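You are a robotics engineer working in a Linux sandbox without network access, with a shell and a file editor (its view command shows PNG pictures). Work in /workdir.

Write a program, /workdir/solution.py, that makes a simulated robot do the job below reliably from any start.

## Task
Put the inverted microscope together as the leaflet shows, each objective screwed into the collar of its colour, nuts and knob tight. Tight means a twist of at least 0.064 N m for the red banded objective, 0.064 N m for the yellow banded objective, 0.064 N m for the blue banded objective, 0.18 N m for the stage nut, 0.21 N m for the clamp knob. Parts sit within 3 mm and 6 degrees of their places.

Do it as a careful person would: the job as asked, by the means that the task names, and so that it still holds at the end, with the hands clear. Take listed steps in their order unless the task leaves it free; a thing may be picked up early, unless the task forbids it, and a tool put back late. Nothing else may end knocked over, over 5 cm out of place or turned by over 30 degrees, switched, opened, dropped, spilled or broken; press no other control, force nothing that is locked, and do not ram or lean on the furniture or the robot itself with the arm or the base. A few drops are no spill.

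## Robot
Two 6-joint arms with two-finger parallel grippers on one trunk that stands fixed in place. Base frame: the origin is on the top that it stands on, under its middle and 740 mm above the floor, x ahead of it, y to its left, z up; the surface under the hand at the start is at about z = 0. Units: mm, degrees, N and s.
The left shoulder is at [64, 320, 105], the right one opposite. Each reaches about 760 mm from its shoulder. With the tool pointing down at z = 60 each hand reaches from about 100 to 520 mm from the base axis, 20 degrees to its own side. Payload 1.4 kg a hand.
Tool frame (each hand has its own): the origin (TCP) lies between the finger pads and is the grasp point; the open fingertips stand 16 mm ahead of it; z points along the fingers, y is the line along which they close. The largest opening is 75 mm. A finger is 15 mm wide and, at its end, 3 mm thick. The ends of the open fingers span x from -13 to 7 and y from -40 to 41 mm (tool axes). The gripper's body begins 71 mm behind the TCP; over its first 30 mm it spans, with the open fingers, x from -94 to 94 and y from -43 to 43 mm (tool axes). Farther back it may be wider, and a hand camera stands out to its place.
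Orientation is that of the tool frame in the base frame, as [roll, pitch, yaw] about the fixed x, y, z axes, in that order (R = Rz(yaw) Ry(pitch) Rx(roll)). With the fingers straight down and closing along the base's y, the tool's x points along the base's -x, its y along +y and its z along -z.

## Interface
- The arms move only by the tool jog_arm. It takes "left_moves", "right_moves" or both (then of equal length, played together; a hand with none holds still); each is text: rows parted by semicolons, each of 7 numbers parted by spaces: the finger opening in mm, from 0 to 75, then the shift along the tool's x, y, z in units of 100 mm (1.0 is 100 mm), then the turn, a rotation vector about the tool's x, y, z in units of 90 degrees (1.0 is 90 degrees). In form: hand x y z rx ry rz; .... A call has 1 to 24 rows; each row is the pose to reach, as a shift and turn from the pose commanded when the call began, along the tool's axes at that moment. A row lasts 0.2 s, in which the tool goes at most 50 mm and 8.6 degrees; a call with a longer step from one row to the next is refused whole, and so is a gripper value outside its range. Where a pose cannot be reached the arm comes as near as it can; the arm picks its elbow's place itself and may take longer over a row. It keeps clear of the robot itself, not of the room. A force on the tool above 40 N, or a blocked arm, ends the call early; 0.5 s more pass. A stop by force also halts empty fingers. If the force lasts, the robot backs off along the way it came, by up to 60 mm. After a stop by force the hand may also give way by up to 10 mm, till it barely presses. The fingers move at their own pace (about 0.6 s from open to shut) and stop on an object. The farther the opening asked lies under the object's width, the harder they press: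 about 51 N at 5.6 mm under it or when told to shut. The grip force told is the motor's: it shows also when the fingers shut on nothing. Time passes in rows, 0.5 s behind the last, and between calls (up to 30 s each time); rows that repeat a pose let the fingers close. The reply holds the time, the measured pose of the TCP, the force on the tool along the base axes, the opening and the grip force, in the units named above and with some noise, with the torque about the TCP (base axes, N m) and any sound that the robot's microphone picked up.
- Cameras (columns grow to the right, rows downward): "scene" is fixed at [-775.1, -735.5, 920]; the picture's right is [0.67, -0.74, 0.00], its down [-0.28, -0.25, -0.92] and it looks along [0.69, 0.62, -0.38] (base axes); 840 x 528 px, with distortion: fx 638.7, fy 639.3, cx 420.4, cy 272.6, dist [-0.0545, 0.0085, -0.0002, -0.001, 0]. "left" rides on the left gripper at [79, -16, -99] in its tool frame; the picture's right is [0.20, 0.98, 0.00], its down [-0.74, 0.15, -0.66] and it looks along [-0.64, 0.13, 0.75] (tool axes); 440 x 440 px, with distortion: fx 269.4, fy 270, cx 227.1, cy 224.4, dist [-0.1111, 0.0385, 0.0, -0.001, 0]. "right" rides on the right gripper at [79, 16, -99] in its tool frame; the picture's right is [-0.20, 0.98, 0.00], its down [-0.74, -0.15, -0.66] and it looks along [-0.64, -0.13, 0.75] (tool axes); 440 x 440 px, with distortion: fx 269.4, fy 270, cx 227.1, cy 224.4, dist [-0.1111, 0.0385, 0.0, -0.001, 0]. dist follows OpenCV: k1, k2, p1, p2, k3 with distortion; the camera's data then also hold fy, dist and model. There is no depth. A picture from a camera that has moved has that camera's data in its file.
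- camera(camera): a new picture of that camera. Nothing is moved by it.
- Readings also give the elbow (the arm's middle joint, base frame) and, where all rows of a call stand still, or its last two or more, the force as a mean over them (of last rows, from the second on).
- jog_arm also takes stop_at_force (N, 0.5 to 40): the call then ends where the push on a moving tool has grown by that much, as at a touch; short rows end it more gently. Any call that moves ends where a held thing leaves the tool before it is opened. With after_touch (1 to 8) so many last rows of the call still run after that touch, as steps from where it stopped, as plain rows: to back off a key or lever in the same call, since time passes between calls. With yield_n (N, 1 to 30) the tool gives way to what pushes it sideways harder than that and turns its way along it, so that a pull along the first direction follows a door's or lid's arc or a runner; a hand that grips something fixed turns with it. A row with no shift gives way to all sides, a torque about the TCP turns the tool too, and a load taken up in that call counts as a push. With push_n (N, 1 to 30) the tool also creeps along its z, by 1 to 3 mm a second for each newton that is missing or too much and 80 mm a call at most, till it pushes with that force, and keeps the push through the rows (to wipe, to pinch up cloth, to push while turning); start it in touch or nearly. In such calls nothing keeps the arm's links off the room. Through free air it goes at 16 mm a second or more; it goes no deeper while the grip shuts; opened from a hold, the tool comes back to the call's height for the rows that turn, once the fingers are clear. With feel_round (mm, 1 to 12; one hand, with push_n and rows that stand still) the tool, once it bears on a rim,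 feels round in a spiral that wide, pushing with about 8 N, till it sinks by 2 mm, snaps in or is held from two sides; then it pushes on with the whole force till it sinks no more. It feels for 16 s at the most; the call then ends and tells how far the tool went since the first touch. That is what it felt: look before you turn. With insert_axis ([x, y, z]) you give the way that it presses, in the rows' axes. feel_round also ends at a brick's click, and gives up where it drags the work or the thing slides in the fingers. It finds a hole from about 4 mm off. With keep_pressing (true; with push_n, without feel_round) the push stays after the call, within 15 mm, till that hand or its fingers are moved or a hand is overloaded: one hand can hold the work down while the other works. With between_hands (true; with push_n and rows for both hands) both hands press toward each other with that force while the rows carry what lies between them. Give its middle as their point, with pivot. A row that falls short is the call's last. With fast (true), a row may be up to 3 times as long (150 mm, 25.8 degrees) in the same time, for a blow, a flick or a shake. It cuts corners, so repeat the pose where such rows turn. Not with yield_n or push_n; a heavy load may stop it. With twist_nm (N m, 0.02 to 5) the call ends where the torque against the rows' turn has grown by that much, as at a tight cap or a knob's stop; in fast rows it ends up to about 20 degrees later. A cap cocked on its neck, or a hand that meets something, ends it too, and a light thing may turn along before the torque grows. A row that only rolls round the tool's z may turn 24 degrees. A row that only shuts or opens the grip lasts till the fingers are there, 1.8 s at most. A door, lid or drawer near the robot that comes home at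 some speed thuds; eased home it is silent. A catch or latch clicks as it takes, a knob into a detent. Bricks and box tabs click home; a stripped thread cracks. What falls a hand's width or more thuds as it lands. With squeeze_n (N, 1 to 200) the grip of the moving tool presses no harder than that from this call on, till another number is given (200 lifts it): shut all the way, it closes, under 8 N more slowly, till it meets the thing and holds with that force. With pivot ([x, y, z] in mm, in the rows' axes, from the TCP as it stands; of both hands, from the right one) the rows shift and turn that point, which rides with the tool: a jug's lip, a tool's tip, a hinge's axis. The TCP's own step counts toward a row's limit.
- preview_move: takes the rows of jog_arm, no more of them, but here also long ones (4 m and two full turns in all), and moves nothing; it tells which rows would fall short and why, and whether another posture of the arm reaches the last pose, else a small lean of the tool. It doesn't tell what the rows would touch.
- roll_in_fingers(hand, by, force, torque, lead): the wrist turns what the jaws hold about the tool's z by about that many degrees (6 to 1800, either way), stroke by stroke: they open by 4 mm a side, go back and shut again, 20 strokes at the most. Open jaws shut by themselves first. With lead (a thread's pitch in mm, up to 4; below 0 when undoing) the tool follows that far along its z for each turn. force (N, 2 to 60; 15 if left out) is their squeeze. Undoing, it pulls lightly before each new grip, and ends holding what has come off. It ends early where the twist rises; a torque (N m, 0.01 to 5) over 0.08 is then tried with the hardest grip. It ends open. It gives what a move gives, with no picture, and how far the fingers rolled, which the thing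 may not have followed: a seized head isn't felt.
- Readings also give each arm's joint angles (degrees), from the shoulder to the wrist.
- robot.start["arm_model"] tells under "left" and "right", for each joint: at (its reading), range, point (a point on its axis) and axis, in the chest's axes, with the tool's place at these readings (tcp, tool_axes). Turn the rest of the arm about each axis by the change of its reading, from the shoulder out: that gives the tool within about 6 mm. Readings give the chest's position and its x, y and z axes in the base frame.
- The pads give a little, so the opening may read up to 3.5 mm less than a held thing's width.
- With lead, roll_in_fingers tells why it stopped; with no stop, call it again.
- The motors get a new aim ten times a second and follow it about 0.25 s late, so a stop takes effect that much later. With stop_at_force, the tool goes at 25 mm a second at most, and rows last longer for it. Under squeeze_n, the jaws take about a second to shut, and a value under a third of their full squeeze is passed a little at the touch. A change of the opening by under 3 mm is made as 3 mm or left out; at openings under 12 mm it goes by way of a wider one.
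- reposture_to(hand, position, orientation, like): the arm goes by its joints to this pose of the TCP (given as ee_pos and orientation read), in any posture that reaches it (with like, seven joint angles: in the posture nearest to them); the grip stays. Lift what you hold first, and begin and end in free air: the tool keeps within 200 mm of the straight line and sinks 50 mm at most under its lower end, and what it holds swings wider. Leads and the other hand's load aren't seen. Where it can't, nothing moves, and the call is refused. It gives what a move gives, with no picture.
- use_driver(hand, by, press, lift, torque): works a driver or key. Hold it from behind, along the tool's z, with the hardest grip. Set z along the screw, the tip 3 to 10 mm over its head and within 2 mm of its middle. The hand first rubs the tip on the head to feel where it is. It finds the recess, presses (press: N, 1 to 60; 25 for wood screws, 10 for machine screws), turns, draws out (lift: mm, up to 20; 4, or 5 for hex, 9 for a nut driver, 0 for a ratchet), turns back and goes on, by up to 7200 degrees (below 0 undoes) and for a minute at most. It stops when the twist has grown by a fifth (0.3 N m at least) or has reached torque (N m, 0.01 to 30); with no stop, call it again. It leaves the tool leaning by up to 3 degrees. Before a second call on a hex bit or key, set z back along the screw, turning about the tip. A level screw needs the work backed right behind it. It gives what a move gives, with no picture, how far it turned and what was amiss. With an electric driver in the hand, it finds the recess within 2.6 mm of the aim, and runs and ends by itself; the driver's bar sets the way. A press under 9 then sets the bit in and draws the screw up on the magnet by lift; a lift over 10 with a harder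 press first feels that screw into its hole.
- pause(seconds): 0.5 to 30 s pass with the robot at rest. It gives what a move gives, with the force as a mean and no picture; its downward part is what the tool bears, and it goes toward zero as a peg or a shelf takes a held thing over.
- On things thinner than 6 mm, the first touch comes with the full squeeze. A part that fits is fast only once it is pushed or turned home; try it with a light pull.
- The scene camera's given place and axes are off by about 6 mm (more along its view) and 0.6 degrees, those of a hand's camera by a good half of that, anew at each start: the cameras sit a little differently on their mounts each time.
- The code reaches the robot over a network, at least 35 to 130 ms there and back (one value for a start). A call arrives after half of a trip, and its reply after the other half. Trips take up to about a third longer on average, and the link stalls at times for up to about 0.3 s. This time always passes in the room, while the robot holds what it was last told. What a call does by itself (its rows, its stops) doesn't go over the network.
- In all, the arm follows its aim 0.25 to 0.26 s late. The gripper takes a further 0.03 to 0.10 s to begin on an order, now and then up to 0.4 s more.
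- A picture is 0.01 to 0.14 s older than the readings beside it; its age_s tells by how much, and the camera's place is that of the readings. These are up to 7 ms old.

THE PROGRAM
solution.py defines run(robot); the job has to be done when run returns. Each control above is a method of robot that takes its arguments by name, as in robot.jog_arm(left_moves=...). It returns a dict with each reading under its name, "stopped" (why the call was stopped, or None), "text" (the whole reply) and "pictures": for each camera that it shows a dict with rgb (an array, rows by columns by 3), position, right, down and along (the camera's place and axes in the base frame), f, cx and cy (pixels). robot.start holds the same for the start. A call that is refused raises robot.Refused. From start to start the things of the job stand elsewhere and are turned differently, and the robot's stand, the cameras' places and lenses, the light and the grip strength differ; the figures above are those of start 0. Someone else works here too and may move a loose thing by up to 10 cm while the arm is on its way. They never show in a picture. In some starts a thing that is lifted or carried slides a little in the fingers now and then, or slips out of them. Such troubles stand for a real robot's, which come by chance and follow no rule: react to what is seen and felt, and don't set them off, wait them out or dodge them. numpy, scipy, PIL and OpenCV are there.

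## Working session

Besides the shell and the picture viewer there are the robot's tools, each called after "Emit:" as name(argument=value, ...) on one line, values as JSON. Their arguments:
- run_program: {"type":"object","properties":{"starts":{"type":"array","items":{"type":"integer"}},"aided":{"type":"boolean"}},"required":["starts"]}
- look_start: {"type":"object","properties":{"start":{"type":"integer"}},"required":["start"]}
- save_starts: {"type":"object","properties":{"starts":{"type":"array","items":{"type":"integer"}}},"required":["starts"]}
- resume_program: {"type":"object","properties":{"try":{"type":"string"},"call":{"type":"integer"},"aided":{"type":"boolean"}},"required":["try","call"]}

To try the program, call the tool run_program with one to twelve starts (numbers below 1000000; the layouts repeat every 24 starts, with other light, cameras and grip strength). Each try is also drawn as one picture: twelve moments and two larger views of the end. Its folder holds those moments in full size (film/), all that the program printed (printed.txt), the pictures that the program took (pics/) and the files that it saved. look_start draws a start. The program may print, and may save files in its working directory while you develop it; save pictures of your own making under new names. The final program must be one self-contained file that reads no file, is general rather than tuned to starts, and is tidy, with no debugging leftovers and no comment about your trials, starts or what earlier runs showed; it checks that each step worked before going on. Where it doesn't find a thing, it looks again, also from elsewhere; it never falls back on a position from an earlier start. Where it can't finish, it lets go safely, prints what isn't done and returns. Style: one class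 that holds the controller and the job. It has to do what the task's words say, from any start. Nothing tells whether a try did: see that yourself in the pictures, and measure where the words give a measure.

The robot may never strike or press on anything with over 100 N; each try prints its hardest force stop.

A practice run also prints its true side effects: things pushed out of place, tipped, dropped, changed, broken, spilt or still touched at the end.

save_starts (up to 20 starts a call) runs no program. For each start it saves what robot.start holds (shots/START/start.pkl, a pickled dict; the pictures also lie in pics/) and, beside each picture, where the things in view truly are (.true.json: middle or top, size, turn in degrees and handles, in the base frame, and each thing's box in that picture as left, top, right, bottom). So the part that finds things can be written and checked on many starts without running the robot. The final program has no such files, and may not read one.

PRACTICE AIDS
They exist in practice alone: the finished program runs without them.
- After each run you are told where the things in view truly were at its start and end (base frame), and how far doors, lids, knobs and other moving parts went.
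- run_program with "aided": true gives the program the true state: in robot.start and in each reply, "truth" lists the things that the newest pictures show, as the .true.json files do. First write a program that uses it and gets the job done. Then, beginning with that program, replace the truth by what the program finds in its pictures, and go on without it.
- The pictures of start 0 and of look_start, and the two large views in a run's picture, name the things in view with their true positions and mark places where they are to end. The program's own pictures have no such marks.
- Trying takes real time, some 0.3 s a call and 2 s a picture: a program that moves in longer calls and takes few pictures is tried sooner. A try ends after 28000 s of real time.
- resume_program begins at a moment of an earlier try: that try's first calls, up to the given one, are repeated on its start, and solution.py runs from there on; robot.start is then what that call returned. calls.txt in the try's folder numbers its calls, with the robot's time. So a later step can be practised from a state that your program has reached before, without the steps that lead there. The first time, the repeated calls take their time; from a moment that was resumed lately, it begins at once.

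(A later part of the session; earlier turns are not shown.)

```bash
cd /workdir; sed -n 270,500p src/d_job.py; sed -n 296,311p src/a_head.py
```

```text
                thing.kind, thing.last, thing.proven = thing.part, None, False
                self.settle(thing, step, step.rest)
                self.give_way_to(arm)
                self.vantage(arm, carry(seat, [MODELS[thing.kind].centre]), [1])
                self.inspect(arm, thing, step, step.rest, .46)

    def sits(self, thing, step, height):
        miss = self.miss(thing, step)
        return norm(miss[:2]) < 2.5 and miss[2] < max(height + 2.2, 3.2 * bool(step.twist)) and norm(miss[3:]) < 5.5

    # ------------------------------------------------------------ screwing

    def allow_play(self):
        """Allow for the part that a screw bears on, and those under it, having been dragged along."""
        bearer = [thing for thing in self.fitted.values() if thing.kind in SEAT_PLAY][-1]
        for link in self.ancestry(bearer)[:-1]:
            self.loosen(link, SEAT_PLAY[link.kind], link.frame)

    def screw(self, thing, step):
        """Turn a part home, stroke by stroke, until the wrist measures well over the torque that makes it tight."""
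        plan = self.plan_strokes(thing)
        self.log('strokes', plan.arm.name, plan.cost, 'pitch', plan.pitch, 'stroke', plan.stroke)
        if not np.isfinite(plan.cost):
            raise RuntimeError(f'there is no room to turn the {step.name}')
        arm, width = plan.arm, plan.style.width
        self.allow_play()
        self.reach_for(thing, plan)
        height = self.miss(thing, step)[2]
        start = spin(Z, idle_turn(step.kind, inverse(self.seat_of(step)) @ self.place_of(thing))) @ plan.grip

        def sweep(begin, end, drop, **options):
            turns = np.linspace(begin, end, 3 + int(abs(end - begin) / 6))
            way = self.reading_for(arm, self.seat_of(step) @ shift(Z, height - drop) @ spin(Z, -turns) @ start)
            stopped = self.follow(arm, np.array([arm.aim, *way[1:]]), **options)
            offset = inverse(self.seat_of(step)) @ self.tool(arm) @ inverse(start)
            return stopped, (60 - idle_turn(step.kind, offset)) % 360 - 60

        enough = step.twist + .15
        for count in range(int(600 * step.rest / step.lead / plan.stroke) + 5):
            arm.opening, far = width - 4, height > 1.2 + step.lead * plan.stroke / 360
            stopped, turned = sweep(0, plan.stroke - 12, 1, pace=2 if far else 1.2, hold=0, fast=bool(far),
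                                    twist_nm=.6 * step.twist + (.15 if far else .05))
            self.log('stroke', count, round(turned), height, (inverse(self.seat_of(step)) @ self.tool(arm) @ inverse(start))[:3, 3], arm.force, arm.torque[2], arm.gap)
            if arm.gap < width - 3.3:
                raise RuntimeError(f'the fingers missed the {step.name}')
            if stopped:
                arm.opening, nudge, torques = 0, 1.2 + 14 * step.twist, [0]
                for angle in np.arange(turned, min(turned + 11 * nudge, plan.stroke), nudge):
                    turned = sweep(angle, angle + nudge, 0, hold=2)[1]
                    torques = [torques[-1], arm.torque[2]]
                    self.log('   tighten', turned, arm.torque)
                    torque = (sum(torques) + min(torques)) / 3
                    if torque > enough:
                        print(f'The {step.name} is tight: the wrist reads {torque:.2f} N m.')
                        self.log('CK', step.name, 'tight')
                        self.let_go(arm, width, 25)
                        self.allow_play()
                        thing.tight = True
                        return self.inspect(arm, thing, step, 0)
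                enough = max(enough - .02 * (not far), step.twist + .08)
            drop = min(step.lead * turned / 360, max(height, 0))
            height -= drop
            thing.frame = thing.frame @ shift(Z, -drop)
            arm.opening = width + 10
            sweep(turned, 0, 0, pace=2.4, hold=1, fast=True)
            if count % 3 == 2:
                self.loosen(thing, (0, 0, 1, 0, 0, 0), thing.frame)
                self.allow_play()
                self.look(arm)
                arm.aim, height = arm.read, self.miss(thing, step)[2]
                self.log('  seen', self.miss(thing, step))
        raise RuntimeError(f'the {step.name} does not come tight')

    # ------------------------------------------------------------ the whole job

    def move_aside(self, thing, planner, limit=np.inf, daring=0):
        """Move a part to the free spot from which a planner finds it easiest to go on, if that costs less than a limit."""
        here, spots = self.place_of(thing), self.free_spots(thing, self.arms[0])[:180:3]
        onward = np.array([planner(spot).cost for spot in spots])
        plans = {i: self.plan(thing, here, spots[i], daring=daring) for i in np.argsort(onward)[:36] if onward[i] < limit - 10}
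        best = min(plans, key=lambda i: plans[i].cost + 2 * onward[i] + norm((spots[i] - here)[:3, 3]) / 40, default=None)
        if best is None or plans[best].cost >= limit:
            return False
        self.log('relay', thing.kind, untwist(spots[best]), limit, onward[best])
        self.take(thing, plans[best])
        self.place(thing, table_step(thing.kind, spots[best]), plans[best])
        self.log('CK', thing.kind, 'relayed')
        return True

    def make_room(self, thing):
        """Move aside a loose neighbour that is in the way of a part's grips. Tells whether there was one."""
        def onward(other):
            return lambda start: self.plan(other, start, start) if norm((start - here)[:3, 3]) > 150 else Record(cost=np.inf)

        here = self.place_of(thing)
        loose = [other for other in self.others(thing) if other.carrier is None and other.kind in GRIPS]
        plan = self.plan(thing, here, here, without=loose)
        if np.isinf(plan.cost):
            return False
        near = [other for other in loose if norm((self.place_of(other) - here)[:3, 3]) < 250]
        alone = [other for other in near if np.isfinite(self.plan(thing, here, here, without=[other]).cost)]
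        tool = (here @ plan.grip)[None]
        jointly = [other for other in near if np.isinf(self.strain(plan.arm, tool, Z, plan.rise, plan.gap, [other]))]
        return any(self.move_aside(other, onward(other)) for other in alone + jointly)

    def relay(self, thing, planner):
        """The plan that a planner makes for a part. If that is awkward, the part or its neighbours are first moved."""
        kind = thing.kind
        for _ in range(4):
            plan = planner(self.place_of(thing))
            if plan.cost > 60 and self.move_aside(thing, planner, plan.cost):
                plan = planner(self.place_of(thing))
            if thing.kind != kind:
                raise RuntimeError(f'the {kind} has tipped over')
            if np.isfinite(plan.cost):
                return plan
            here = self.place_of(thing)
            if np.isinf(self.plan(thing, here, here).cost) and not self.make_room(thing):
                if not any(self.move_aside(thing, planner, daring=daring) for daring in (2, 4.5)):
                    break
        raise RuntimeError(f'there is no grip for the {thing.kind}')

    def stand_up(self, thing):
        """Tip a fallen part by a quarter turn toward upright, and put it on the table again."""
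        plan = self.relay(thing, lambda start: self.plan_tipping(thing, start))
        self.take(thing, plan)
        part = inverse(self.tool(plan.arm)) @ self.place_of(thing) @ POSTURES[thing.kind].rest
        thing.kind = POSTURES[thing.kind].nearer
        frames = part @ spin(Z, [0] if thing.kind == thing.part else np.arange(360)) @ inverse(POSTURES[thing.kind].rest)
        self.put(thing, frames[frames[:, 2, 2].argmin()], (1, .3, 1, .7, 2, .7), plan.arm, PAD)
        self.set_down(plan.arm)
        self.log('CK', thing.kind, 'tipped')

    def fit(self, step):
        """Do one step of the leaflet, going on from wherever its part is now."""
        def candidates():
            return [thing for thing in self.known(step.kind) if not any(thing is done for done in self.fitted.values())]

        if self.known('stand'):
            self.seek_in_seat(step)
        for count in range(25):
            settled = all(thing.frame is not None for thing in self.things) and any(thing.trust > 0 for thing in candidates())
            if candidates() and self.known('stand') and (settled or count > 4):
                break
            for thing in self.things:
                thing.fell |= thing.frame is None and count > 5
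            self.explore()
        if not candidates():
            raise RuntimeError(f'the {step.name} cannot be found')
        thing = max(candidates(), key=lambda thing: (thing.carrier is not None, thing.trust, thing.kind == thing.part))
        while thing.kind != thing.part:
            self.stand_up(thing)
        if not (thing.tight or self.sits(thing, step, step.rest)):
            plan = self.relay(thing, lambda start: self.plan(thing, start, self.seat_of(step), step.clear))
            self.take(thing, plan)
            self.place(thing, step, plan)
        if step.twist:
            self.log('CK', step.name, 'on thread')
            self.screw(thing, step)
        self.fitted[step.name] = thing
        self.log('CK', step.name, 'done')

    def set_down(self, arm):
        """Put a held part on a near and roomy spot that its grip allows, as level as it allows."""
        thing, others = arm.held, self.others(arm.held)
        spots, grip = self.free_spots(thing, arm)[:600], inverse(self.place_of(thing)) @ self.tool(arm)
        crowding = 800 / self.distance_to(others, carry(spots, cover(MODELS[thing.kind], np.eye(4))[:, :3])).min(1)
        for angle in sorted(range(-60, 61, 5), key=abs):
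            step, tilt = table_step(thing.kind, None), pose(turn=angle * grip[:3, 1])
            step.tilt = shift(Z, max(0, -cover(MODELS[thing.kind], tilt)[:, 2].min())) @ tilt
            tools = spots @ step.tilt @ grip
            cost = self.strain(arm, tools, Z, RISE, arm.width + 10, others)
            if np.isfinite(cost).any():
                room = self.room(arm, self.joints_for(arm, tools)[0], arm.width + 10, others, -99).min(-1)
                cost += 200 / np.clip(room, 1, 40)
                step.seat = spots[np.argmin(cost + crowding + norm(tools[:, :3, 3] - self.tool(arm)[:3, 3]) / 30)]
                self.log('set down', angle, cost.min())
                return self.place(thing, step, Record(arm=arm, seated=grip))
        raise RuntimeError(f'there is no place to put the {thing.kind} down')

    def recover(self):
        """Get both hands empty and into free air."""
        self.note(self.robot.pause(seconds=1))
        for arm in self.arms:
            arm.aim = arm.read
            self.check_load(arm)
            if not arm.held and not arm.parked:
                self.set_fingers(arm, max(arm.opening, arm.gap + 10 * (arm.opening < arm.gap)))
            if arm.way_out is not None:
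                self.back_off(arm, (45 if arm.held else 10) + max((arm.entry - self.tool(arm))[:3, 3] @ arm.way_out, 10))
            if arm.held:
                self.set_down(arm)

    def persist(self, action, *arguments, tries=14):
        """Do something, recovering from mishaps between tries. Tells whether it was done."""
        for attempt in range(tries):
            try:
                if attempt:
                    self.recover()
                action(*arguments)
                return True
            except (RuntimeError, ValueError, self.robot.Refused) as trouble:
                self.log('CK', 'TROUBLE', trouble)
                print(f'Trouble: {trouble}.')
        return False

    def withdraw(self):
        for arm in self.arms:
            self.park(arm)

    def assemble(self):
        if self.fitted or self.persist(self.survey):
            for step in STEPS:
                if step.name not in self.fitted and not self.persist(self.fit, step):
                    break
        self.persist(self.recover, tries=2)
        self.persist(self.withdraw)
        undone = [step.name for step in STEPS if step.name not in self.fitted]
        print('Not done: ' + ', '.join(undone) + '.' if undone else 'The microscope is put together.')


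def run(robot):
    Assembler(robot).assemble()
                      block(-89, -17.85, 11.3, .6, 15.9, CREAM, 'ab'),
                      block(-17.85, 17.85, 19.7, 0, 22, CREAM, hole=(8.2, 11.2))),
    'clamp knob': nut_model(16, 16, BLACK),
    'condenser': model(lathe((11.7, 0, BLACK), (14.75, 3.8, BLACK, SOFT), (14.75, 7.4, STEEL), (14.75, 10.75, BLACK),
                             (14.75, 36.2, BLACK, SOFT), (19.85, 36.2, BLACK), (19.85, 48, BLACK), (16.3, 48, BLACK),
                             (16.3, 42.3, BLACK, SOFT), (10.75, 42.3, STEEL), (0, 42.3))),
    'light filter': model(lathe((15.35, 0, GREEN), (15.85, 1, GREEN, SOFT), (15.85, 12.5, GREEN, SOFT),
                                (15.5, 13.4, GREEN), (12.8, 13.9, GREEN), (0, 13.9))),
    'lamp housing': model(lathe((0, 42, TEAL, SOFT), (20.4, 42, TEAL, SOFT), (20.4, 0, TEAL), (24.75, 0, TEAL),
                                (24.75, 43.8, TEAL), (18.9, 50, TEAL), (0, 50))),
    'eyepiece': model(lathe((11.3, 0, STEEL), (11.3, 22, BLACK, SOFT), (14.9, 22, BLACK), (14.9, 32.2, STEEL),
                            (14.9, 34.6, BLACK), (14.9, 44, BLACK), (12.4, 44, BLACK, SOFT), (12.4, 53, BLACK, SOFT),
                            (11.6, 54, BLACK), (7.9, 54, STEEL), (0, 54))),
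    'eyecup': model(lathe((16.4, 0, BLACK), (16.4, 12, BLACK, SOFT), (19, 14.4, BLACK), (19, 20, BLACK),
                          (15.5, 20, BLACK, SOFT), (14.3, 18.2, BLACK), (13, 12, BLACK, SOFT), (13, .7))),
}
```

```bash
cd /workdir; sed -n 695,790p runs/051_start73/log.txt | cut -c1-330
```

```text
[783 1711s] CK eyepiece 1 done
[783 1711s] travel left [[ 36.  -2.  97.  63.  -6. -28.] [ 24.  24.  65.  77. -13.  37.] [ 18.  40.  51.  82. -14.  58.]] 3 [13.22 37.16] 20
[786 1724s] look left 44/95 s2 []
[786 1724s] travel left [[ 18.  40.  51.  82. -14.  58.] [ 70.   6.  97.  66.  36. -68.]] 1 [36.26 80.  ] 20
[789 1737s] look left 0/0 s0 []
[789 1737s] travel left [[ 69.   7.  97.  66.  35. -67.] [ -3.  -2.  65.  83.  -3.   7.] [-41.  22.  74.  51.  10. -14.]] 113 [79.95 80.  ] 20
[792 1750s] look left 0/0 s0 []
[792 1750s] travel left [[-41.  22.  75.  51.  11. -14.] [-60.  19.  79.  78. -32.  77.]] 1 [80. 80.] 20
[794 1757s] look left 0/0 s0 []
[794 1757s] travel left [[-59.  19.  78.  78. -31.  77.] [-65.  13.  73.  73. -32. 103.] [ 31.  40.  53.  82. -25.  73.]] 99 [80.   52.05] 16
[798 1774s] look left 43/82 s1 []
[798 1774s] travel left [[ 31.  40.  54.  81. -26.  74.] [ 31.  12.  76.  71. -19.  50.] [ 36. -23. 116.  81.  -8.  47.]] 22 [50.19 66.09] 20
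[801 1784s] look left 359/417 s4 stand72 nosepiece50 plate80 nut63 nut52 eyecup84
[801 1784s] travel left [[ 36. -22. 116.  81.  -8.  47.] [ 50.  24.  59.  69.   2.  -1.]] 1 [64.85 80.  ] 20
[803 1794s] look left 46/51 s2 eyecup82
[803 1794s] travel left [[ 50.  24.  59.  69.   2.  -1.] [ 61.  25.  69.  68.  30. -53.]] 1 [80. 80.] 20
[805 1800s] look left 0/0 s0 []
[805 1800s] travel left [[ 61.  25.  69.  69.  30. -53.] [ 68. -19. 126.  73.  31. -85.]] 1 [80.   43.52] 20
[807 1806s] look left 0/0 s0 []
[807 1806s] travel left [[ 68. -19. 126.  73.  31. -85.] [ 21. -35. 121.  84.  21. -72.] [-61. -10. 107.  78. -14.  61.]] 68 [43. 80.] 20
[811 1821s] look left 0/0 s0 []
[811 1821s] travel left [[-61. -10. 108.  77. -13.  60.] [-35.  41.  44.  82.  22. -54.]] 1 [80. 80.] 20
[814 1830s] look left 9/9 s0 []
[814 1830s] travel left [[-35.  42.  43.  82.  22. -53.] [-39.  30.  61.  63. -21.  33.]] 1 [80.   49.25] 20
[816 1837s] look left 0/0 s0 []
[816 1837s] travel left [[-39.  29.  61.  63. -20.  32.] [-41. -25. 119.  82.  14. -63.]] 1 [48.38 79.91] 20
[818 1844s] look left 296/366 s2 nosepiece44 plate73 nut61 ring64 eyecup76 eyecup73
[818 1844s] travel left [[-40. -26. 120.  81.  13. -62.] [-54.  24.  66.  60.   2.  -3.]] 1 [78.57 80.  ] 20
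[820 1855s] look left 0/0 s0 []
[820 1855s] travel left [[-54.  24.  67.  60.   2.  -3.] [-27.  38.  48.  78.  31. -57.]] 1 [80.   48.74] 20
[822 1861s] look left 8/8 s0 []
[822 1861s] travel left [[-27.  39.  47.  77.  31. -56.] [-64.  24.  70.  71. -23.  52.]] 1 [47.24 80.  ] 20
[825 1870s] look left 0/0 s0 []
[825 1870s] travel left [[-64.  25.  70.  71. -22.  51.] [-51. -36. 128.  81. -25.  70.]] 1 [80.   73.14] 20
[827 1875s] look left 0/0 s0 []
[827 1875s] travel left [[-50. -35. 128.  81. -26.  71.] [-33.  34.  42.  75. -10.  16.]] 1 [72.99 30.44] 20
[829 1882s] look left 0/0 s0 []
[829 1882s] travel left [[-33.  34.  42.  75. -10.  16.] [-36.  28.  66.  82.   4. -28.]] 1 [30.52 42.52] 20
[831 1888s] look left 50/67 s2 pillar57
[831 1888s] travel left [[-36.  28.  66.  82.   4. -28.] [-25.  10.  67.  65.  -1. -12.] [  4.  -4.  75.  72. -13.  52.] [ 39.  36.  63.  73. -20.  63.]] 246 [42.72 41.63] 16
[835 1908s] look left 13/17 s2 []
[835 1908s] travel left [[ 39.  35.  63.  74. -19.  63.] [ 68.  38.  46.  83.   4. -10.]] 1 [45.89 80.  ] 20
[837 1916s] look left 48/52 s1 eyecup76
[837 1916s] travel left [[ 68.  39.  45.  83.   4.  -9.] [ 37.  36.  54.  74. -14.  39.]] 1 [80. 80.] 20
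[839 1923s] look left 0/0 s0 []
[839 1923s] travel left [[ 37.  36.  55.  74. -14.  38.] [ 38.  23.  63.  60.  12. -15.]] 1 [78.75 64.56] 20
[841 1929s] look left 48/49 s1 eyecup86
[841 1929s] travel left [[ 38.  23.  63.  60.  12. -15.] [ 38. -14. 112.  81.  -1.  27.]] 1 [65.13 62.79] 20
[843 1935s] look left 287/348 s5 stand61 plate73 ring67 eyepiece72 eyecup79 eyecup81
[843 1935s] travel left [[ 38. -14. 112.  81.  -1.  26.] [ 37.   3.  90.  81.  -7.  37.] [ 37.  42.  45.  82. -23.  61.]] 3 [60.32 76.57] 20
[846 1947s] look left 7/10 s1 []
[846 1947s] CK TROUBLE the eyepiece 2 cannot be found
Trouble: the eyepiece 2 cannot be found.
[848 1952s] travel left [[ 37.  42.  46.  82. -23.  61.] [ 66.  22.  76.  54.  16. -23.]] 1 [75.25 80.  ] 20
[850 1957s] look left 0/0 s0 []
[850 1957s] travel left [[ 66.  22.  75.  55.  15. -23.] [ 75. -10. 111.  79.   4. -35.]] 1 [80. 80.] 20
[852 1962s] look left 0/0 s0 []
[852 1962s] travel left [[ 75. -11. 111.  78.   4. -36.] [ 81.   6.  97.  71.  29. -71.]] 1 [80.   77.19] 20
[854 1968s] look left 0/0 s0 []
[854 1968s] travel left [[ 81.   5.  97.  71.  28. -71.] [ -8.  23.  57.  68.  31. -64.] [-40.  39.  35.  82.  21. -34.]] 10 [74.65 80.  ] 20
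[857 1977s] look left 0/0 s0 []
[857 1977s] travel left [[-39.  38.  38.  80.  21. -34.] [-38.  30.  51.  74.  -5.  10.]] 1 [80.   44.74] 20
[859 1982s] look left 0/0 s0 []
[859 1982s] travel left [[-38.  31.  51.  75.  -5.  10.] [-67.  23.  77.  77. -33.  81.]] 1 [44.98 70.27] 20
[861 1989s] look left 0/0 s0 []
[861 1989s] travel left [[-67.  22.  78.  77. -32.  82.] [-71.  22.  75.  49.  -1.   2.]] 1 [69.73 80.  ] 20
[863 1995s] look left 0/0 s0 []
[863 1995s] travel left [[-71.  22.  75.  50.  -2.   2.] [-31.  41.  54.  80.  39. -78.]] 1 [80.   36.99] 20
[865 2002s] look left 107/160 s2 plate38 nut34
[865 2002s] travel left [[-31.  41.  54.  80.  39. -78.] [-37.  37.  49.  74. -12.  26.]] 1 [38.07 35.59] 20
[867 2011s] look left 0/0 s0 []
[867 2011s] travel left [[-37.  37.  49.  74. -11.  25.] [-29.  38.  45.  83.  31. -59.]] 1 [35.24 50.93] 20
[869 2018s] look left 49/52 s3 plate88
[869 2018s] travel left [[-29.  39.  44.  83.  30. -59.] [-41.  28.  54.  69.  -6.   9.]] 1 [53.39 66.67] 20
[871 2025s] look left 0/0 s0 []
[871 2025s] travel left [[-41.  28.  55.  69.  -5.   9.] [-11.  24.  41.  62. -10.  32.] [ 34.  36.  55.  72. -15.  39.]] 13 [65.83 66.86] 20
[874 2033s] look left 0/0 s0 []
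[874 2033s] travel left [[ 34.  36.  55.  72. -15.  38.] [ 42.  18.  79.  46.   6.  -5.]] 1 [64.59 47.19] 20
[876 2040s] look left 54/56 s1 eyecup88
[876 2040s] travel left [[ 42.  19.  79.  47.   5.  -5.] [ 44. -26. 122.  76. -20.  64.] [ 38. -25. 127.  74. -25.  74.]] 36 [45.07 26.04] 20
[879 2048s] look left 326/398 s6 stand74 nosepiece49 plate71 ring54 dish74 eyepiece61
[879 2048s] travel left [[ 38. -26. 127.  73. -24.  73.] [ 37. -24. 119.  68. -16.  44.] [ 46.  22.  72.  56.  -2.   5.]] 17 [25.38 76.49] 20
[882 2060s] look left 52/56 s1 eyecup86
[882 2060s] travel left [[ 45.  22.  72.  56.  -3.   5.] [ 82. -19. 125.  75.   4. -63.]] 1 [74.37 45.88] 20
[884 2068s] look left 0/0 s0 []
[884 2068s] travel left [[ 82. -19. 125.  74.   4. -63.] [ 74.  36.  42.  77.  -1.   5.]] 1 [45.68 80.  ] 20
[886 2074s] look left 13/15 s2 eyecup74
[886 2074s] travel left [[ 74.  36.  43.  77.  -1.   5.] [ 33.  27.  61.  72. -23.  43.]] 1 [80.   71.08] 20
[888 2081s] look left 0/0 s0 []
[888 2081s] FOUND eyepiece on its side 0.6 [584.29 507.25  -0.   129.3 ] ['eyepiece on its side 0.60']
[888 2081s] CK TROUBLE there is no grip for the eyepiece on its side
Trouble: there is no grip for the eyepiece on its side.
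[890 2113s] travel left [[ 32.  27.  61.  72. -23.  43.] [ 32.  28.  61.  79. -33.  65.]] 1 [69.96 67.3 ] 20
[892 2116s] look left 119/140 s8 plate77 nut69 eyepiece~69
[892 2116s] CK TROUBLE there is no grip for the eyepiece on its side
Trouble: there is no grip for the eyepiece on its side.
```

```bash
cd /workdir; grep -n "eyepiece 1 done" runs/051_start81/log.txt; sed -n 785,882p runs/051_start81/log.txt | cut -c1-300
```

```text
761:[846 1802s] CK eyepiece 1 done
[874 1890s] travel left [[-76.  26.  65.  75.  21. -48.] [-44.  34.  61.  79.  38. -73.]] 1 [26.71 66.31] 20
[876 1895s] look left 0/0 s0 []
[876 1895s] travel left [[-44.  34.  61.  79.  38. -73.] [-49.  27.  65.  80.  26. -63.]] 1 [66.14 78.17] 20
[878 1899s] look left 32/35 s1 []
[878 1899s] FOUND eyepiece on its side 0.61 [506.61 377.94   0.   -81.01] ['eyepiece on its side 0.61', 'eyepiece on its side 0.47']
[878 1899s] relay eyepiece on its side [205.98 626.14   0.     0.     0.    58.63] inf 6.74
[878 1899s] plan eyepiece on its side left cost 56.69 pitch 21 width 54.0 skew 0 [ 9. 33. 87. 45.  1. -1.]
[878 1899s] travel left [[-49.  27.  65.  80.  27. -64.] [-22.  27.  69.  72.  16. -45.] [  9.  30.  75.  59.   1.  -1.]] 3 [78.16  9.49] 20
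[881 1934s] look left 55/111 s10 eyepiece~50
[883 1939s] look left 0/0 s0 eyepiece~24
[883 1939s] forget eyepiece on its side
[883 1939s] CK TROUBLE the eyepiece upside down is not where it was
Trouble: the eyepiece upside down is not where it was.
[886 1951s] travel left [[ 10.  31.  73.  61.   0.   1.] [  4.  25.  72.  72.   8. -41.] [  3.  29.  73.  76.  11. -54.]] 3 [14.99 42.98] 20
[889 1955s] look left 45/73 s3 []
[889 1955s] FOUND eyepiece on its side 0.58 [507.68 383.06  -0.02 -82.85] ['eyepiece on its side 0.58']
[889 1955s] travel left [[  3.  29.  72.  76.  11. -53.] [ 16.  27.  70.  69.   7. -18.]] 1 [44.32 39.72] 20
[891 1963s] look left 126/181 s3 eyepiece~51 eyecup86 eyecup81
[891 1963s] travel left [[ 15.  27.  71.  70.   8. -19.] [  7.  37.  59.  82.  10. -52.]] 1 [37.46 23.4 ] 20
[893 1966s] look left 91/140 s17 eyepiece~60 eyecup77
[893 1966s] relay eyepiece on its side [128.29 612.52   0.     0.     0.    63.64] inf 7.63
[893 1966s] plan eyepiece on its side left cost 65.65 pitch 21 width 54.0 skew -9.26 [11. 32. 88. 46. -3. 11.]
[893 1966s] travel left [[  7.  36.  59.  82.  10. -51.] [ 11.  33.  65.  69.   0.  -6.] [ 11.  30.  76.  60.  -3.  11.]] 7 [25.25 15.51] 20
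[896 1985s] look left 63/107 s3 eyepiece~56
[898 1989s] look left 74/138 s3 eyepiece~45
[898 1989s] forget eyepiece on its side
[898 1989s] CK TROUBLE the eyepiece on its side is not where it was
Trouble: the eyepiece on its side is not where it was.
[901 1994s] travel left [[ 11.  29.  76.  60.  -4.  11.] [ 18.  25.  68.  67.  -6.  14.] [ 26.  21.  80.  71. -16.  47.]] 9 [16.14 38.13] 20
[904 1998s] look left 23/27 s3 []
[904 1998s] travel left [[ 26.  21.  79.  71. -16.  47.] [ 41.  -7.  95.  70. -20.  44.] [ 54. -40. 136.  79. -27.  65.]] 15 [39.67 34.03] 20
[907 2006s] look left 297/533 s90 stand46 nosepiece25 blue46 plate62 nut61 eyepiece56 eyecup80
[907 2006s] travel left [[ 55. -39. 135.  79. -27.  66.] [ 62. -21. 109.  78.  21. -35.] [ 60. -13. 112.  74.  30. -66.]] 14 [40.64 59.94] 20
[910 2022s] look left 0/0 s0 []
[910 2022s] travel left [[ 60. -13. 113.  73.  30. -65.] [ 33.  24.  80.  63. -17.  43.]] 1 [57.46 50.54] 20
[913 2030s] look left 44/47 s3 eyecup82
[913 2030s] FOUND eyepiece on its side 0.64 [509.63 382.82  -0.02 -81.95] ['eyepiece on its side 0.64']
[913 2030s] travel left [[ 33.  24.  80.  64. -17.  43.] [ 15.  39.  54.  81.  -3.  17.]] 1 [52.07 30.32] 20
[915 2036s] look left 69/116 s25 eyepiece~61
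[915 2036s] relay eyepiece on its side [174.8  564.97   0.     0.     0.    45.24] inf 8.73
[915 2036s] plan eyepiece on its side left cost 67.24 pitch 21 width 54.0 skew -9.26 [11. 32. 88. 46. -3. 11.]
[915 2036s] travel left [[15. 38. 55. 80. -3. 18.] [11. 29. 77. 59. -3. 11.]] 1 [31.56 14.73] 20
[917 2054s] look left 62/108 s8 eyepiece~58
[919 2058s] look left 62/138 s5 eyepiece~41
[919 2058s] forget eyepiece on its side
[919 2058s] CK TROUBLE the eyepiece on its side is not where it was
Trouble: the eyepiece on its side is not where it was.
[922 2063s] travel left [[ 11.  30.  76.  60.  -4.  10.] [ 12.  20.  71.  62. -10.  30.] [ 25.  13.  86.  63. -19.  38.]] 10 [17.07 34.96] 20
[925 2068s] look left 16/19 s1 eyepiece62
[925 2068s] FOUND eyepiece on its side 0.58 [508.73 383.11  -0.02 -82.4 ] ['eyepiece on its side 0.58']
[925 2068s] travel left [[ 25.  13.  86.  62. -19.  38.] [ 18.  25.  75.  80. -30.  78.]] 1 [34.05 41.49] 20
[927 2074s] look left 211/278 s8 plate59 nut47 eyepiece~63
[927 2074s] relay eyepiece on its side [179.27 597.8    0.     0.     0.    57.09] inf 7.28
[927 2074s] plan eyepiece on its side left cost 65.23 pitch 21 width 54.0 skew -9.26 [10. 32. 87. 46. -3. 10.]
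[927 2074s] travel left [[ 18.  25.  75.  81. -30.  79.] [  9.  24.  72.  54.  -7.  25.] [ 11.  30.  76.  60.  -3.  10.]] 22 [41.44 14.8 ] 20
[930 2093s] look left 65/109 s2 eyepiece~56
[932 2097s] look left 70/138 s4 eyepiece~43
[932 2097s] forget eyepiece on its side
[932 2097s] CK TROUBLE the eyepiece on its side is not where it was
Trouble: the eyepiece on its side is not where it was.
[935 2102s] travel left [[ 11.  30.  74.  61.  -3.  10.] [ 12.  24.  70.  63.  -4.  13.] [ 15.  17.  79.  77. -17.  55.]] 4 [18.36 33.77] 20
[938 2106s] look left 122/169 s6 plate58 nut57 eyepiece63
[938 2106s] FOUND eyepiece on its side 0.64 [508.27 383.88  -0.01 -82.87] ['eyepiece on its side 0.64']
[938 2106s] travel left [[ 15.  17.  79.  77. -17.  55.] [ -0.  31.  68.  62.   6. -11.]] 1 [34.75 24.58] 20
[940 2116s] look left 55/98 s2 eyepiece~57
[940 2116s] travel left [[ -1.  31.  69.  61.   5. -11.] [ -0.  34.  54.  78.  25. -50.]] 1 [28.3  23.94] 20
[942 2120s] look left 57/64 s24 eyepiece~29 eyecup79 eyecup77
[942 2120s] forget eyepiece on its side
[942 2120s] FOUND eyepiece on its side 0.57 [506.71 382.4    0.   -83.28] ['eyepiece on its side 0.57']
[942 2120s] travel left [[ -0.  35.  51.  79.  25. -50.] [  1.  29.  73.  81.  -6.  66.]] 1 [19.2  35.36] 20
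[944 2128s] look left 180/276 s12 stand59 plate85 eyepiece~55
[944 2128s] travel left [[ 1. 29. 73. 81. -5. 66.] [ 0. 25. 72. 76. -4. 44.] [ 3. 28. 73. 61. -1.  3.]] 5 [33.46 22.43] 20
[947 2134s] look left 58/109 s1 eyepiece~53
[947 2134s] relay eyepiece on its side [183.28 609.63   0.     0.     0.    47.16] inf 8.53
[947 2134s] plan eyepiece on its side left cost 64.83 pitch 21 width 54.0 skew -9.26 [11. 32. 88. 45. -3. 11.]
[947 2134s] travel left [[ 3. 28. 73. 61. -1.  4.] [ 7. 29. 71. 62. -6. 18.] [11. 30. 76. 59. -3. 11.]] 5 [22.86 15.71] 20
[950 2153s] look left 62/105 s2 eyepiece~58
[952 2157s] look left 70/139 s3 eyepiece~42
[952 2157s] forget eyepiece on its side
[952 2157s] CK TROUBLE the eyepiece on its side is not where it was
Trouble: the eyepiece on its side is not where it was.
[955 2162s] travel left [[11. 30. 74. 61. -3. 10.] [14. 24. 72. 66. -4. 18.] [18. 36. 60. 80. -8. 39.]] 8 [20.41 37.84] 20
[958 2166s] look left 0/0 s0 []
[958 2166s] FOUND eyepiece on its side 0.64 [507.49 383.14  -0.01 -82.66] ['eyepiece on its side 0.64']
[958 2166s] travel left [[ 18.  35.  59.  81.  -8.  39.] [ 17.  31.  66.  73. -19.  49.]] 1 [39.04 39.62] 20
[960 2171s] look left 89/112 s6 eyepiece~67
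[960 2171s] relay eyepiece on its side [212.14 650.53   0.     0.     0.    60.2 ] inf 6.61
[960 2171s] plan eyepiece on its side left cost 66.58 pitch 21 width 54.0 skew -9.26 [10. 32. 87. 45. -3. 10.]
[960 2171s] travel left [[ 17.  31.  66.  73. -19.  49.] [ 10.  29.  70.  63.  -6.  19.] [ 10.  30.  76.  59.  -3.  10.]] 3 [38.54 14.82] 20
[963 2189s] look left 67/109 s3 eyepiece~59
[965 2193s] look left 72/138 s4 eyepiece~42
[965 2193s] forget eyepiece on its side
[965 2193s] CK TROUBLE the eyepiece on its side is not where it was
Trouble: the eyepiece on its side is not where it was.
[968 2198s] travel left [[11. 30. 74. 61. -3. 10.] [ 7. 23. 75. 62. -1.  5.] [ 4. 21. 80. 64.  2. -2.]] 4 [20.07 29.13] 20
[971 2202s] look left 0/0 s0 []
[971 2202s] CK TROUBLE there is no free way for the arm
Trouble: there is no free way for the arm.
```

```bash
cd /workdir; sed -n 722,786p runs/051_start81/log.txt | cut -c1-260; echo ======; sed -n 648,682p runs/051_start73/log.txt | cut -c1-260
```

```text
[805 1680s] CK TROUBLE a part slipped out of the fingers
Trouble: a part slipped out of the fingers.
[807 1683s] travel left [[ 31. -10. 106.  55.  -6. -18.] [ 34. -20. 109.  71.   5. -38.] [ 34. -23. 118.  80.   8. -30.]] 5 [39.77 43.42] 20
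[810 1687s] look left 251/303 s4 stand72 plate76 eyecup78 eyecup66
[810 1687s] travel left [[ 34. -23. 118.  80.   8. -31.] [ 37.  -6. 101.  69.   7. -15.]] 1 [43.64 74.14] 20
[812 1699s] look left 136/188 s2 eyepiece73 eyecup81 eyecup71
[812 1699s] travel left [[ 37.  -6. 101.  70.   7. -15.] [ 35.  22.  79.  73. -35.  70.]] 1 [71.13 77.92] 20
[814 1709s] look left 17/17 s2 []
[814 1709s] travel left [[ 35.  22.  79.  73. -35.  70.] [-36.  34.  57.  72. -16.  33.]] 1 [78.55 53.21] 20
[816 1717s] look left 0/0 s0 []
[816 1717s] travel left [[-36.  33.  58.  72. -16.  34.] [-49.  23.  64.  78.  -3.  -5.] [-54.   4.  98.  70.   1.  -1.]] 34 [55.69 34.58] 20
[819 1724s] look left 39/58 s2 []
[819 1724s] plan eyepiece left cost 20.1 pitch 40 width 29.7 skew 0 [ 54.  12. 116.  17.  -4.   5.]
[819 1724s] travel left [[-55.   5.  98.  70.   1.  -1.] [-46. -17.  95.  72.  -4.  13.] [ -0. -18.  86.  60.  -5.  10.] [ 54.   8. 106.  32.  -4.   5.]] 174 [35.48 41.47] 20
[823 1740s] look left 233/269 s1 eyepiece73 eyecup82 eyecup86
[825 1748s] look left 222/275 s3 eyepiece64 eyecup83 eyecup81
[828 1758s] gripped 28.7 29.7 [ 0.67 -0.06  0.15  0.27  0.16  0.15] 57.5
[830 1760s] slip eyepiece [-0.7   0.02 -0.55  0.1   0.95 -0.03] 1.17
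[830 1760s] look left 198/253 s1 eyepiece61 eyecup81 eyecup87
[830 1760s] in hand [-0.51  0.21  0.78  1.05  2.16 -0.92] 28.7 [ 0.9 -1.2 -2.1]
[830 1760s] travel left [[ 54.   8. 106.  32.  -3.   5.] [ 32. -10. 104.  64.  -9. -17.]] 1 [24.02 15.  ] 20
[832 1767s] far eyepiece 0.59 0.61 0.41 0.41 [ 0.01  0.05 -0.    0.05 -0.11 -0.02]
[832 1767s] look left 275/370 s5 stand78 nut41 eyepiece64 eyecup81 eyecup76
[832 1767s] CK eyepiece 1 brought
[834 1777s] look left 301/401 s3 stand79 nut47 eyepiece63 eyecup79 eyecup76
[834 1777s] FOUND eyepiece on its side 0.59 [508.15 383.8   -0.01 -82.72] ['eyepiece on its side 0.59', 'eyepiece on its side 0.47']
[834 1777s] lined [ 0.88 -1.86 28.72 -0.23 -0.33  0.  ]
[835 1786s]   above [ 0.63 -0.8  23.28 -0.34 -0.54 -0.  ] [1.4 2.3 1. ]
[836 1788s] pecked [0. 0. 0.] [-0.01  1.14 17.67  0.05  0.04 -0.  ] [1.2 2.  0.8]
[837 1790s] pressed [-0.18  0.84 14.29  0.22  0.26 -0.  ] [-0.3 -0.9  0.6] [1.71 1.2  0.19 0.09 0.42 0.04]
[838 1791s] pressed [-0.44  0.82 10.02  0.48  0.3   0.  ] [ 0.6 -1.5 -0.4] [ 2.47  1.33  0.17 -0.08  0.97  0.08]
[839 1793s] pressed [-0.33  0.75  6.45 -0.    0.34  0.  ] [-0.7 -2.2 -0.6] [ 3.83  1.7   0.86  0.08  1.22 -0.11]
[840 1795s] pressed [-0.47  1.16  2.2   0.36  0.15  0.  ] [0.5 1.9 2.8] [ 5.    2.07  0.64 -0.22  1.58 -0.19]
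[841 1796s] pressed [-0.73  1.07 -0.17  0.22  0.11  0.  ] [-0.8  0.3  6.8] [ 7.    2.26  1.24 -0.29  1.81 -0.13]
[842 1796s] far eyepiece 0.52 0.66 0.32 0.42 [-0.75 -0.61  0.22 -0.72  0.92  0.04]
[842 1796s] look left 361/469 s7 stand83 plate89 nut54 eyepiece~57 eyepiece58 eyecup77 eyecup73
[842 1796s] seen [-0.71  0.6   0.62  0.05  0.04  0.  ]
[846 1802s] look left 95/137 s5 eyepiece66
[846 1802s] inspected [-0.34  0.19  0.32 -0.18 -0.32  0.  ] 0.66
[846 1802s] CK eyepiece 1 done
[846 1802s] travel left [[ 32. -10. 104.  63.  -8. -17.] [ 22.   5.  84.  71.   1. -24.] [  8.  27.  75.  66.  10. -28.]] 6 [17.4  31.54] 20
[849 1807s] look left 117/165 s4 eyepiece~58 eyecup78 eyecup80
[849 1807s] travel left [[  8.  27.  75.  66.  10. -27.] [  9.  37.  55.  77.  -6.  20.]] 1 [33.62 25.25] 20
[851 1811s] look left 40/100 s1 eyepiece~41
[851 1811s] forget eyepiece on its side
[851 1811s] FOUND eyepiece on its side 0.56 [502.89 382.85  -0.   -82.49] ['eyepiece on its side 0.56']
[851 1811s] travel left [[  9.  38.  54.  77.  -5.  19.] [ 30.  40.  51.  80. -35.  65.]] 1 [23.19 54.22] 20
[853 1818s] look left 74/95 s5 eyepiece~62
[853 1818s] relay eyepiece on its side [220.06 574.54   0.     0.     0.    39.64] inf 8.45
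[853 1818s] plan eyepiece on its side left cost 66.77 pitch 21 width 54.0 skew -9.26 [10. 33. 86. 46. -3. 10.]
[853 1818s] travel left [[ 30.  40.  50.  81. -35.  65.] [ 15.  31.  66.  66.  -9.  13.] [ 10.  31.  74.  60.  -3.  10.]] 5 [56.11 17.29] 20
[856 1837s] look left 44/112 s1 eyepiece~43
[856 1837s] forget eyepiece on its side
[856 1837s] CK TROUBLE the eyepiece on its side is not where it was
Trouble: the eyepiece on its side is not where it was.
[859 1841s] travel left [[ 10.  31.  70.  64.  -4.  10.] [ 14.  15.  71.  72. -13.  38.] [ 26.  15.  91.  58. -27.  50.]] 27 [26.29 24.21] 20
[862 1846s] look left 7/7 s2 []
[862 1846s] travel left [[ 25.  15.  91.  59. -26.  49.] [ 35.  -1.  97.  61. -24.  40.] [ 73. -20. 121.  78.   3. -13.]] 9 [21.58 55.04] 20
[865 1856s] look left 1/3 s1 []
[865 1856s] travel left [[ 73. -19. 121.  77.   3. -12.] [ 40. -46. 125.  83.   3. -32.] [-33. -45. 118.  81.   7.  -0.] [-86. -27. 126.  81.  18. -73.]] 222 [59.93 61.26] 20
[869 1873s] look left 174/223 s37 stand64 nosepiece29 plate86
[869 1873s] travel left [[-84. -27. 126.  80.  17. -72.] [-81. -26. 115.  82.  17. -55.] [-71.  -4.  95.  63.  13. -22.] [-72.  14.  80.  55.  17. -32.] [-76.  26.  65.  75.  21. -48.]] 167 [58.24 28.8 ] 16
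[874 1890s] look left 0/0 s0 []
[874 1890s] travel left [[-76.  26.  65.  75.  21. -48.] [-44.  34.  61.  79.  38. -73.]] 1 [26.71 66.31] 20
[876 1895s] look left 0/0 s0 []
======
[732 1564s] look left 123/142 s3 housing67
[732 1564s] inspected [-0.37  0.06  0.47  0.07  0.1   0.  ] 0.67
[732 1564s] CK lamp housing done
[732 1564s] plan eyepiece left cost 19.19 pitch 35 width 29.7 skew 0 [30. 44. 67. 37. -1.  2.]
[732 1564s] travel left [[  1. -17.  90.  68.  -3.   3.] [  6.  -9.  80.  63.   5.  -7.] [ 24.  13.  69.  61.  -4.   6.] [ 30.  44.  51.  52.  -1.   2.]] 48 [ 5.95 24.16] 20
[736 1572s] look left 125/150 s2 eyepiece77
[738 1576s] look left 126/182 s1 eyepiece64
[741 1581s] gripped 28.7 29.7 [ 0.45 -0.34 -0.18 -0.06  0.15 -0.14] 57.4
   [742] TEXT ['stopped in row 7 (left hand): the held thing left the tool; the commanded pose is now the measured one']
[742 1583s] forget eyepiece
[742 1583s] CK TROUBLE a part slipped out of the fingers
Trouble: a part slipped out of the fingers.
[745 1588s] travel left [[30. 45. 44. 57. -1.  3.] [32. 38. 46. 81. -2.  9.]] 1 [44.1 80. ] 20
[747 1590s] look left 43/45 s1 eyecup86
[747 1590s] travel left [[ 32.  38.  46.  81.  -1.   8.] [ 31.  20.  77.  60.  17. -29.]] 1 [80.   45.99] 20
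[749 1596s] look left 94/98 s2 eyecup83 eyecup85
[749 1596s] travel left [[ 32.  20.  76.  61.  16. -28.] [ 11.  23.  58.  66.  -6.  21.] [-29.  17.  68.  44. -17.  39.] [-51.  38.  53.  73.  -7.  20.]] 156 [47.47 69.72] 20
[753 1612s] look left 0/0 s0 []
[753 1612s] travel left [[-51.  38.  54.  71.  -6.  21.] [-42.  39.  53.  73.   8. -24.]] 1 [64.05 64.62] 20
[755 1617s] look left 0/0 s0 []
[755 1617s] travel left [[-42.  39.  53.  74.   9. -24.] [-44. -16. 110.  76.  17. -53.]] 1 [63.79 57.7 ] 20
[757 1623s] look left 394/484 s4 stand77 nosepiece47 plate80 nut54 nut65 ring56 dish62 condenser85
[757 1623s] plan eyepiece left cost 19.56 pitch 35 width 29.7 skew 0 [ 59.  -3. 130.  20.  -4.   8.]
[757 1623s] travel left [[-44. -15. 110.  76.  17. -54.] [-23. -26. 111.  77.  13. -43.] [  9. -30. 105.  69.  11. -37.] [ 59.  -7. 118.  36.  -4.   8.]] 80 [58.06 41.45] 20
[761 1639s] look left 217/246 s4 eyepiece77 eyecup82 eyecup86
[763 1647s] look left 177/228 s2 eyepiece63 eyecup80 eyecup80
[765 1654s] gripped 28.6 29.7 [-0.48 -1.01 -1.69 -0.28  0.01 -0.23] 57.8
[767 1656s] slip eyepiece [-0.    0.01 -1.78  0.    1.88  0.13] 1.22
[767 1656s] far eyepiece 0.54 0.61 0.31 0.34 [-0.29 -0.8   0.95  0.74 -0.56 -0.03]
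[767 1656s] look left 151/219 s2 eyepiece56 eyecup78 eyecup85
[767 1656s] in hand [-1.68  0.11 -1.44  0.01  1.18 -0.02] 28.6 [-0.6 -0.5 -1.7]
[767 1656s] travel left [[ 60.  -6. 118.  36.  -5.   8.] [ 40.  -2.  98.  57. -13. -15.] [ 37.  -1.  96.  64.  -7. -27.]] 3 [22.49 15.  ] 20
[770 1666s] look left 316/417 s3 stand81 plate53 nut51 eyepiece66 eyecup74 eyecup81
[770 1666s] CK eyepiece 1 brought
[772 1676s] look left 346/436 s2 stand82 plate79 nut55 eyepiece63 eyecup83
```

```bash
cd /workdir; cat dev/ov.py; ls runs/051_start81 runs/051_start81/ov | head -40; cat dev/off.py
```

```text
import sys,glob,cv2,numpy as np
# ov.py RUN n1 n2 ... [crop=x0,y0,x1,y1] [cols=2] [s=scale] [raw=1]
a=[x for x in sys.argv[1:] if '=' not in x]; o=dict(x.split('=') for x in sys.argv[1:] if '=' in x)
d=sorted(glob.glob('/workdir/runs/'+(a[0] if a[0]!='L' else '')+'*'))[-1]
c=[int(v) for v in o.get('crop','0,0,880,800').split(',')]; s=float(o.get('s',.8)); cols=int(o.get('cols',2)); ims=[]
for n in a[1:]:
    if n.endswith('r'):
        from off import picfile; f=picfile(d.split('/')[-1],int(n[:-1])); im=cv2.imread(f).astype('float32')
        im=cv2.resize((np.clip(im/np.percentile(im[:250],95)*.85,0,1)**.8*255).astype('uint8'),None,fx=2,fy=2,interpolation=cv2.INTER_CUBIC)[:800][::-1,::-1]
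    else: im=cv2.imread(f'{d}/ov/{int(n):04d}.jpg')
    im=cv2.resize(np.ascontiguousarray(im[c[1]:c[3],c[0]:c[2]]),None,fx=s,fy=s,interpolation=cv2.INTER_AREA if s<1 else cv2.INTER_CUBIC); cv2.putText(im,n,(3,14),0,.5,(0,255,255)); ims.append(im)
while len(ims)%cols: ims.append(0*ims[0])
cv2.imwrite('/workdir/v/a.png',np.vstack([np.hstack(ims[i:i+cols]) for i in range(0,len(ims),cols)]))
runs/051_start81:
calls.txt
ck
end.pkl
film
film.png
log.txt
looks.pkl
ov
pics
printed.txt
replies.pkl
solution.py

runs/051_start81/ov:
0010.jpg
0012.jpg
0014.jpg
0016.jpg
0018.jpg
0020.jpg
0022.jpg
0024.jpg
0027.jpg
0030.jpg
0033.jpg
0035.jpg
0039.jpg
0043.jpg
0045.jpg
0050.jpg
0054.jpg
0057.jpg
0059.jpg
0061.jpg
0066.jpg
0069.jpg
0071.jpg
0076.jpg
0080.jpg
import sys,pickle,time,os
import numpy as np
np.set_printoptions(precision=2,suppress=True,linewidth=180)
for f in sorted(os.listdir('/workdir/src')):
    if f[0] in 'abcd' and f.endswith('.py'): SRC=globals().get('SRC','')+open('/workdir/src/'+f).read()
open('/tmp/sol.py','w').write(SRC); sys.path.insert(0,'/tmp')
from sol import *
import sol
def overlay(A,view,scale=2,gain=1.3,extra=(),state=None,box=(0,0,440,400),text=''):
    im=cv2.resize((np.clip(view.image/255*gain,0,1)**.8*255).astype('uint8'),None,fx=scale,fy=scale,interpolation=cv2.INTER_CUBIC)
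    st=A.state if state is None else state
    sc=A.scene(view.arm,st)+[(MODELS[k],inverse(A.camera(view.arm,st))@T) for k,T in extra]
    e=trace(view,sc,range(len(sc)),3)
    for u,o in zip((e.pixel+.5)*scale-.5,e.owner): cv2.circle(im,(int(u[0]*16),int(u[1]*16)),12,(255,0,255) if o<len(sc)-len(extra) else (255,255,0),-1,cv2.LINE_AA,4)
    im=np.ascontiguousarray(im[int(box[1]*scale):int(box[3]*scale),int(box[0]*scale):int(box[2]*scale)][::-1,::-1]); cv2.putText(im,text,(3,14),0,.5,(255,255,0)); return im
def save(name,ims,cols=2):
    h=max(i.shape[0] for i in ims); w=max(i.shape[1] for i in ims); M=np.zeros((h*((len(ims)+cols-1)//cols),w*cols,3),'uint8')
    for k,i in enumerate(ims): M[h*(k//cols):h*(k//cols)+i.shape[0],w*(k%cols):w*(k%cols)+i.shape[1]]=i
    cv2.imwrite(name,M[:,:,::-1])
class Fake:
    def __init__(s,start): s.start=start; s.next=start
    def camera(s,camera): return s.next
import json,glob,copy
def rundir(r): return sorted(glob.glob(f'/workdir/runs/{r}*'))[-1]
import functools
@functools.cache
def replies(r): return pickle.load(open(rundir(r)+'/replies.pkl','rb'))
def picfile(r,n):
    cams=[x[0] for x in replies(r) if x[1]=='camera']; fs=sorted(glob.glob(f'{rundir(r)}/pics/*.png'),key=lambda f:int(f.split('/')[-1].split('_')[0]))
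    return fs[len(fs)-len(cams)+cams.index(n)]
def shot(r,n):
    f=picfile(r,n); d=json.load(open(f[:-4]+'.json')); d['rgb']=cv2.imread(f)[:,:,::-1]; return {'pictures':{f.split('_')[-1][:-4]:d}}
def restore(path):
    n,d=pickle.load(open(path,'rb')); A=Assembler.__new__(Assembler); vars(A).update(d); A.robot=Fake(None)
    for t in A.things: vars(t).setdefault('part',t.kind); vars(t).setdefault('fell',False); vars(t).setdefault('last',None); vars(t).setdefault('proven',t.trust>1)
    for a in A.arms: vars(a).setdefault('entry',shift(Z,60)@A.tool(a))
    return A
def _log(A,*w):
    if VERB[0]: print(*[round(float(x),2) if isinstance(x,(float,np.floating)) else ' '.join(f'{k.split()[-1]}{100*m:.0f}' for k,m in x) if isinstance(x,list) and x and isinstance(x[0],tuple) else x for x in w if not isinstance(x,Record)])
VERB=[1]; Assembler.log=_log
def feed(A,r,n):
    """make the next picture be call n of run r"""
    R={x[0]:x for x in replies(r)}; k=max([k for k in R if k<n and 'left_finger_gap' in R[k][3]],default=None)
    if k: A.note(R[k][3])
    A.robot.next=shot(r,n); return A.arms[R[n][2]['camera']=='right']
def merits(A,view): return ' '.join(f"{t.kind}:{100*view.merit[id(t)]:.0f}" for t in A.known() if id(t) in view.merit)
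class Done(Exception): pass
class Replay:
    """gives the recorded replies, whatever is asked; raises Done after call `end`"""
    Refused=KeyError
    def __init__(s,r,n,end): s.r,s.n,s.end=r,n,end; s.R={x[0]:x for x in replies(r)}; s.last=[x[3] for x in replies(r) if x[0]<=n and x[1]!='camera'][-1]
    def jog_arm(s,**k):
        if s.R[s.n+1][1]!='camera': s.n+=1; s.last=s.R[s.n][3]
        return s.last
    pause=jog_arm
    def camera(s,camera):
        while s.R[s.n+1][1]!='camera': s.jog_arm(); s.A.note(s.last)
        s.n+=1
        if s.n>s.end: raise Done
        return shot(s.r,s.n)
def replay(r,ck,end,go=None):
    A=restore(f'{rundir(r)}/ck/{ck}.pkl'); A.robot=Replay(r,ck,end); A.robot.A=A; look=A.look; A.views=[]
    def l(*a,**k): v=look(*a,**k); A.views.append((A.robot.n,v)); v.maps={}; return v
    A.look=l
    try: (go or (lambda A:[A.fit(s) for s in STEPS if s.name not in A.fitted]))(A)
    except Done: pass
    return A
def fresh(r,end=10**6):
    """an Assembler at the start of run r, fed by its recorded replies"""
    d=rundir(r); E=pickle.load(open(d+'/end.pkl','rb'))[1]; R=replies(r); first=[x[3] for x in R if x[1]=='jog_arm'][0]
    st=dict(first); st['chest position']=[0,0,0]; st['arm_model']={a.name:{'point':[a.base[:3,3]]} for a in E['arms']}; st['pictures']={}
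    for a in E['arms']:
        p=json.load(open(f'{d}/pics/000_{a.name}.json')); st['pictures'][a.name]=p
        T=Assembler.camera_pose(p)@inverse(a.mount); st[a.name+'_ee_pos']=T[:3,3]; st[a.name+'_orientation']=Rotation.from_matrix(T[:3,:3]).as_euler('xyz',degrees=True)
    rob=Replay.__new__(Replay); rob.r,rob.n,rob.end=r,0,end; rob.R={x[0]:x for x in R}; rob.last=st; rob.start=st
    A=Assembler(rob); rob.A=A; look=A.look; A.views=[]
    def l(*a,**k): v=look(*a,**k); A.views.append((rob.n,v)); v.maps={}; return v
    A.look=l; return A
def until(f,*a):
    try: f(*a)
    except Done: pass
```

```bash
cd /workdir/dev; python3 ov.py 051_start81 913 915 917 919 893 927 s=0.7 cols=3; sed -n 705,722p ../runs/051_start81/log.txt | cut -c1-260
```

```text
[789 1654s] pressed [-0.37  0.7  -1.2   0.17 -0.25 -0.  ] [-2.2  0.   1.4] [ 0.86 -0.51  0.06  0.05  0.38  0.36]
[790 1654s] look left 447/564 s30 plate83 nut66 ring77 dish61 arm71 knob46 condenser81 housing56 eyepiece67
[790 1654s] seen [ 0.29 -0.23  0.47  0.55 -0.2   0.  ]
[794 1658s] look left 115/133 s1 housing65
[794 1658s] inspected [ 0.24 -0.04  0.24  0.    0.11  0.  ] 0.65
[794 1658s] CK lamp housing done
[794 1658s] plan eyepiece left cost 20.78 pitch 45 width 29.7 skew 0 [30. 46. 68. 27.  5. -5.]
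[794 1658s] travel left [[-10. -33. 103.  68.   3.  -5.] [  7. -15.  82.  69.   9. -10.] [ 30.  45.  55.  41.   5.  -5.]] 11 [ 4.46 44.31] 20
[797 1665s] look left 95/157 s14 eyepiece59
[799 1669s] look left 110/171 s15 eyepiece62
[802 1674s] gripped 28.7 29.7 [ 0.38  0.03 -1.07  0.06  0.53  0.31] 58.0
[804 1676s] slip eyepiece [-1.01 -0.02 -0.72 -0.01  0.62  0.02] 1.37
[804 1676s] look left 117/161 s0 eyepiece70
[804 1676s] in hand [-1.05  0.24 -0.81  0.62  2.65 -0.61] 28.7 [-2.1 -0.1 -2.3]
[804 1676s] travel left [[ 30.  44.  57.  39.   6.  -6.] [ 31. -15. 110.  58.  -8. -18.]] 1 [26.03 15.  ] 20
   [805] TEXT ['heard: thud', 'stopped in row 15 (left hand): the held thing left the tool; the commanded pose is now the measured one']
[805 1680s] forget eyepiece
[805 1680s] CK TROUBLE a part slipped out of the fingers
```

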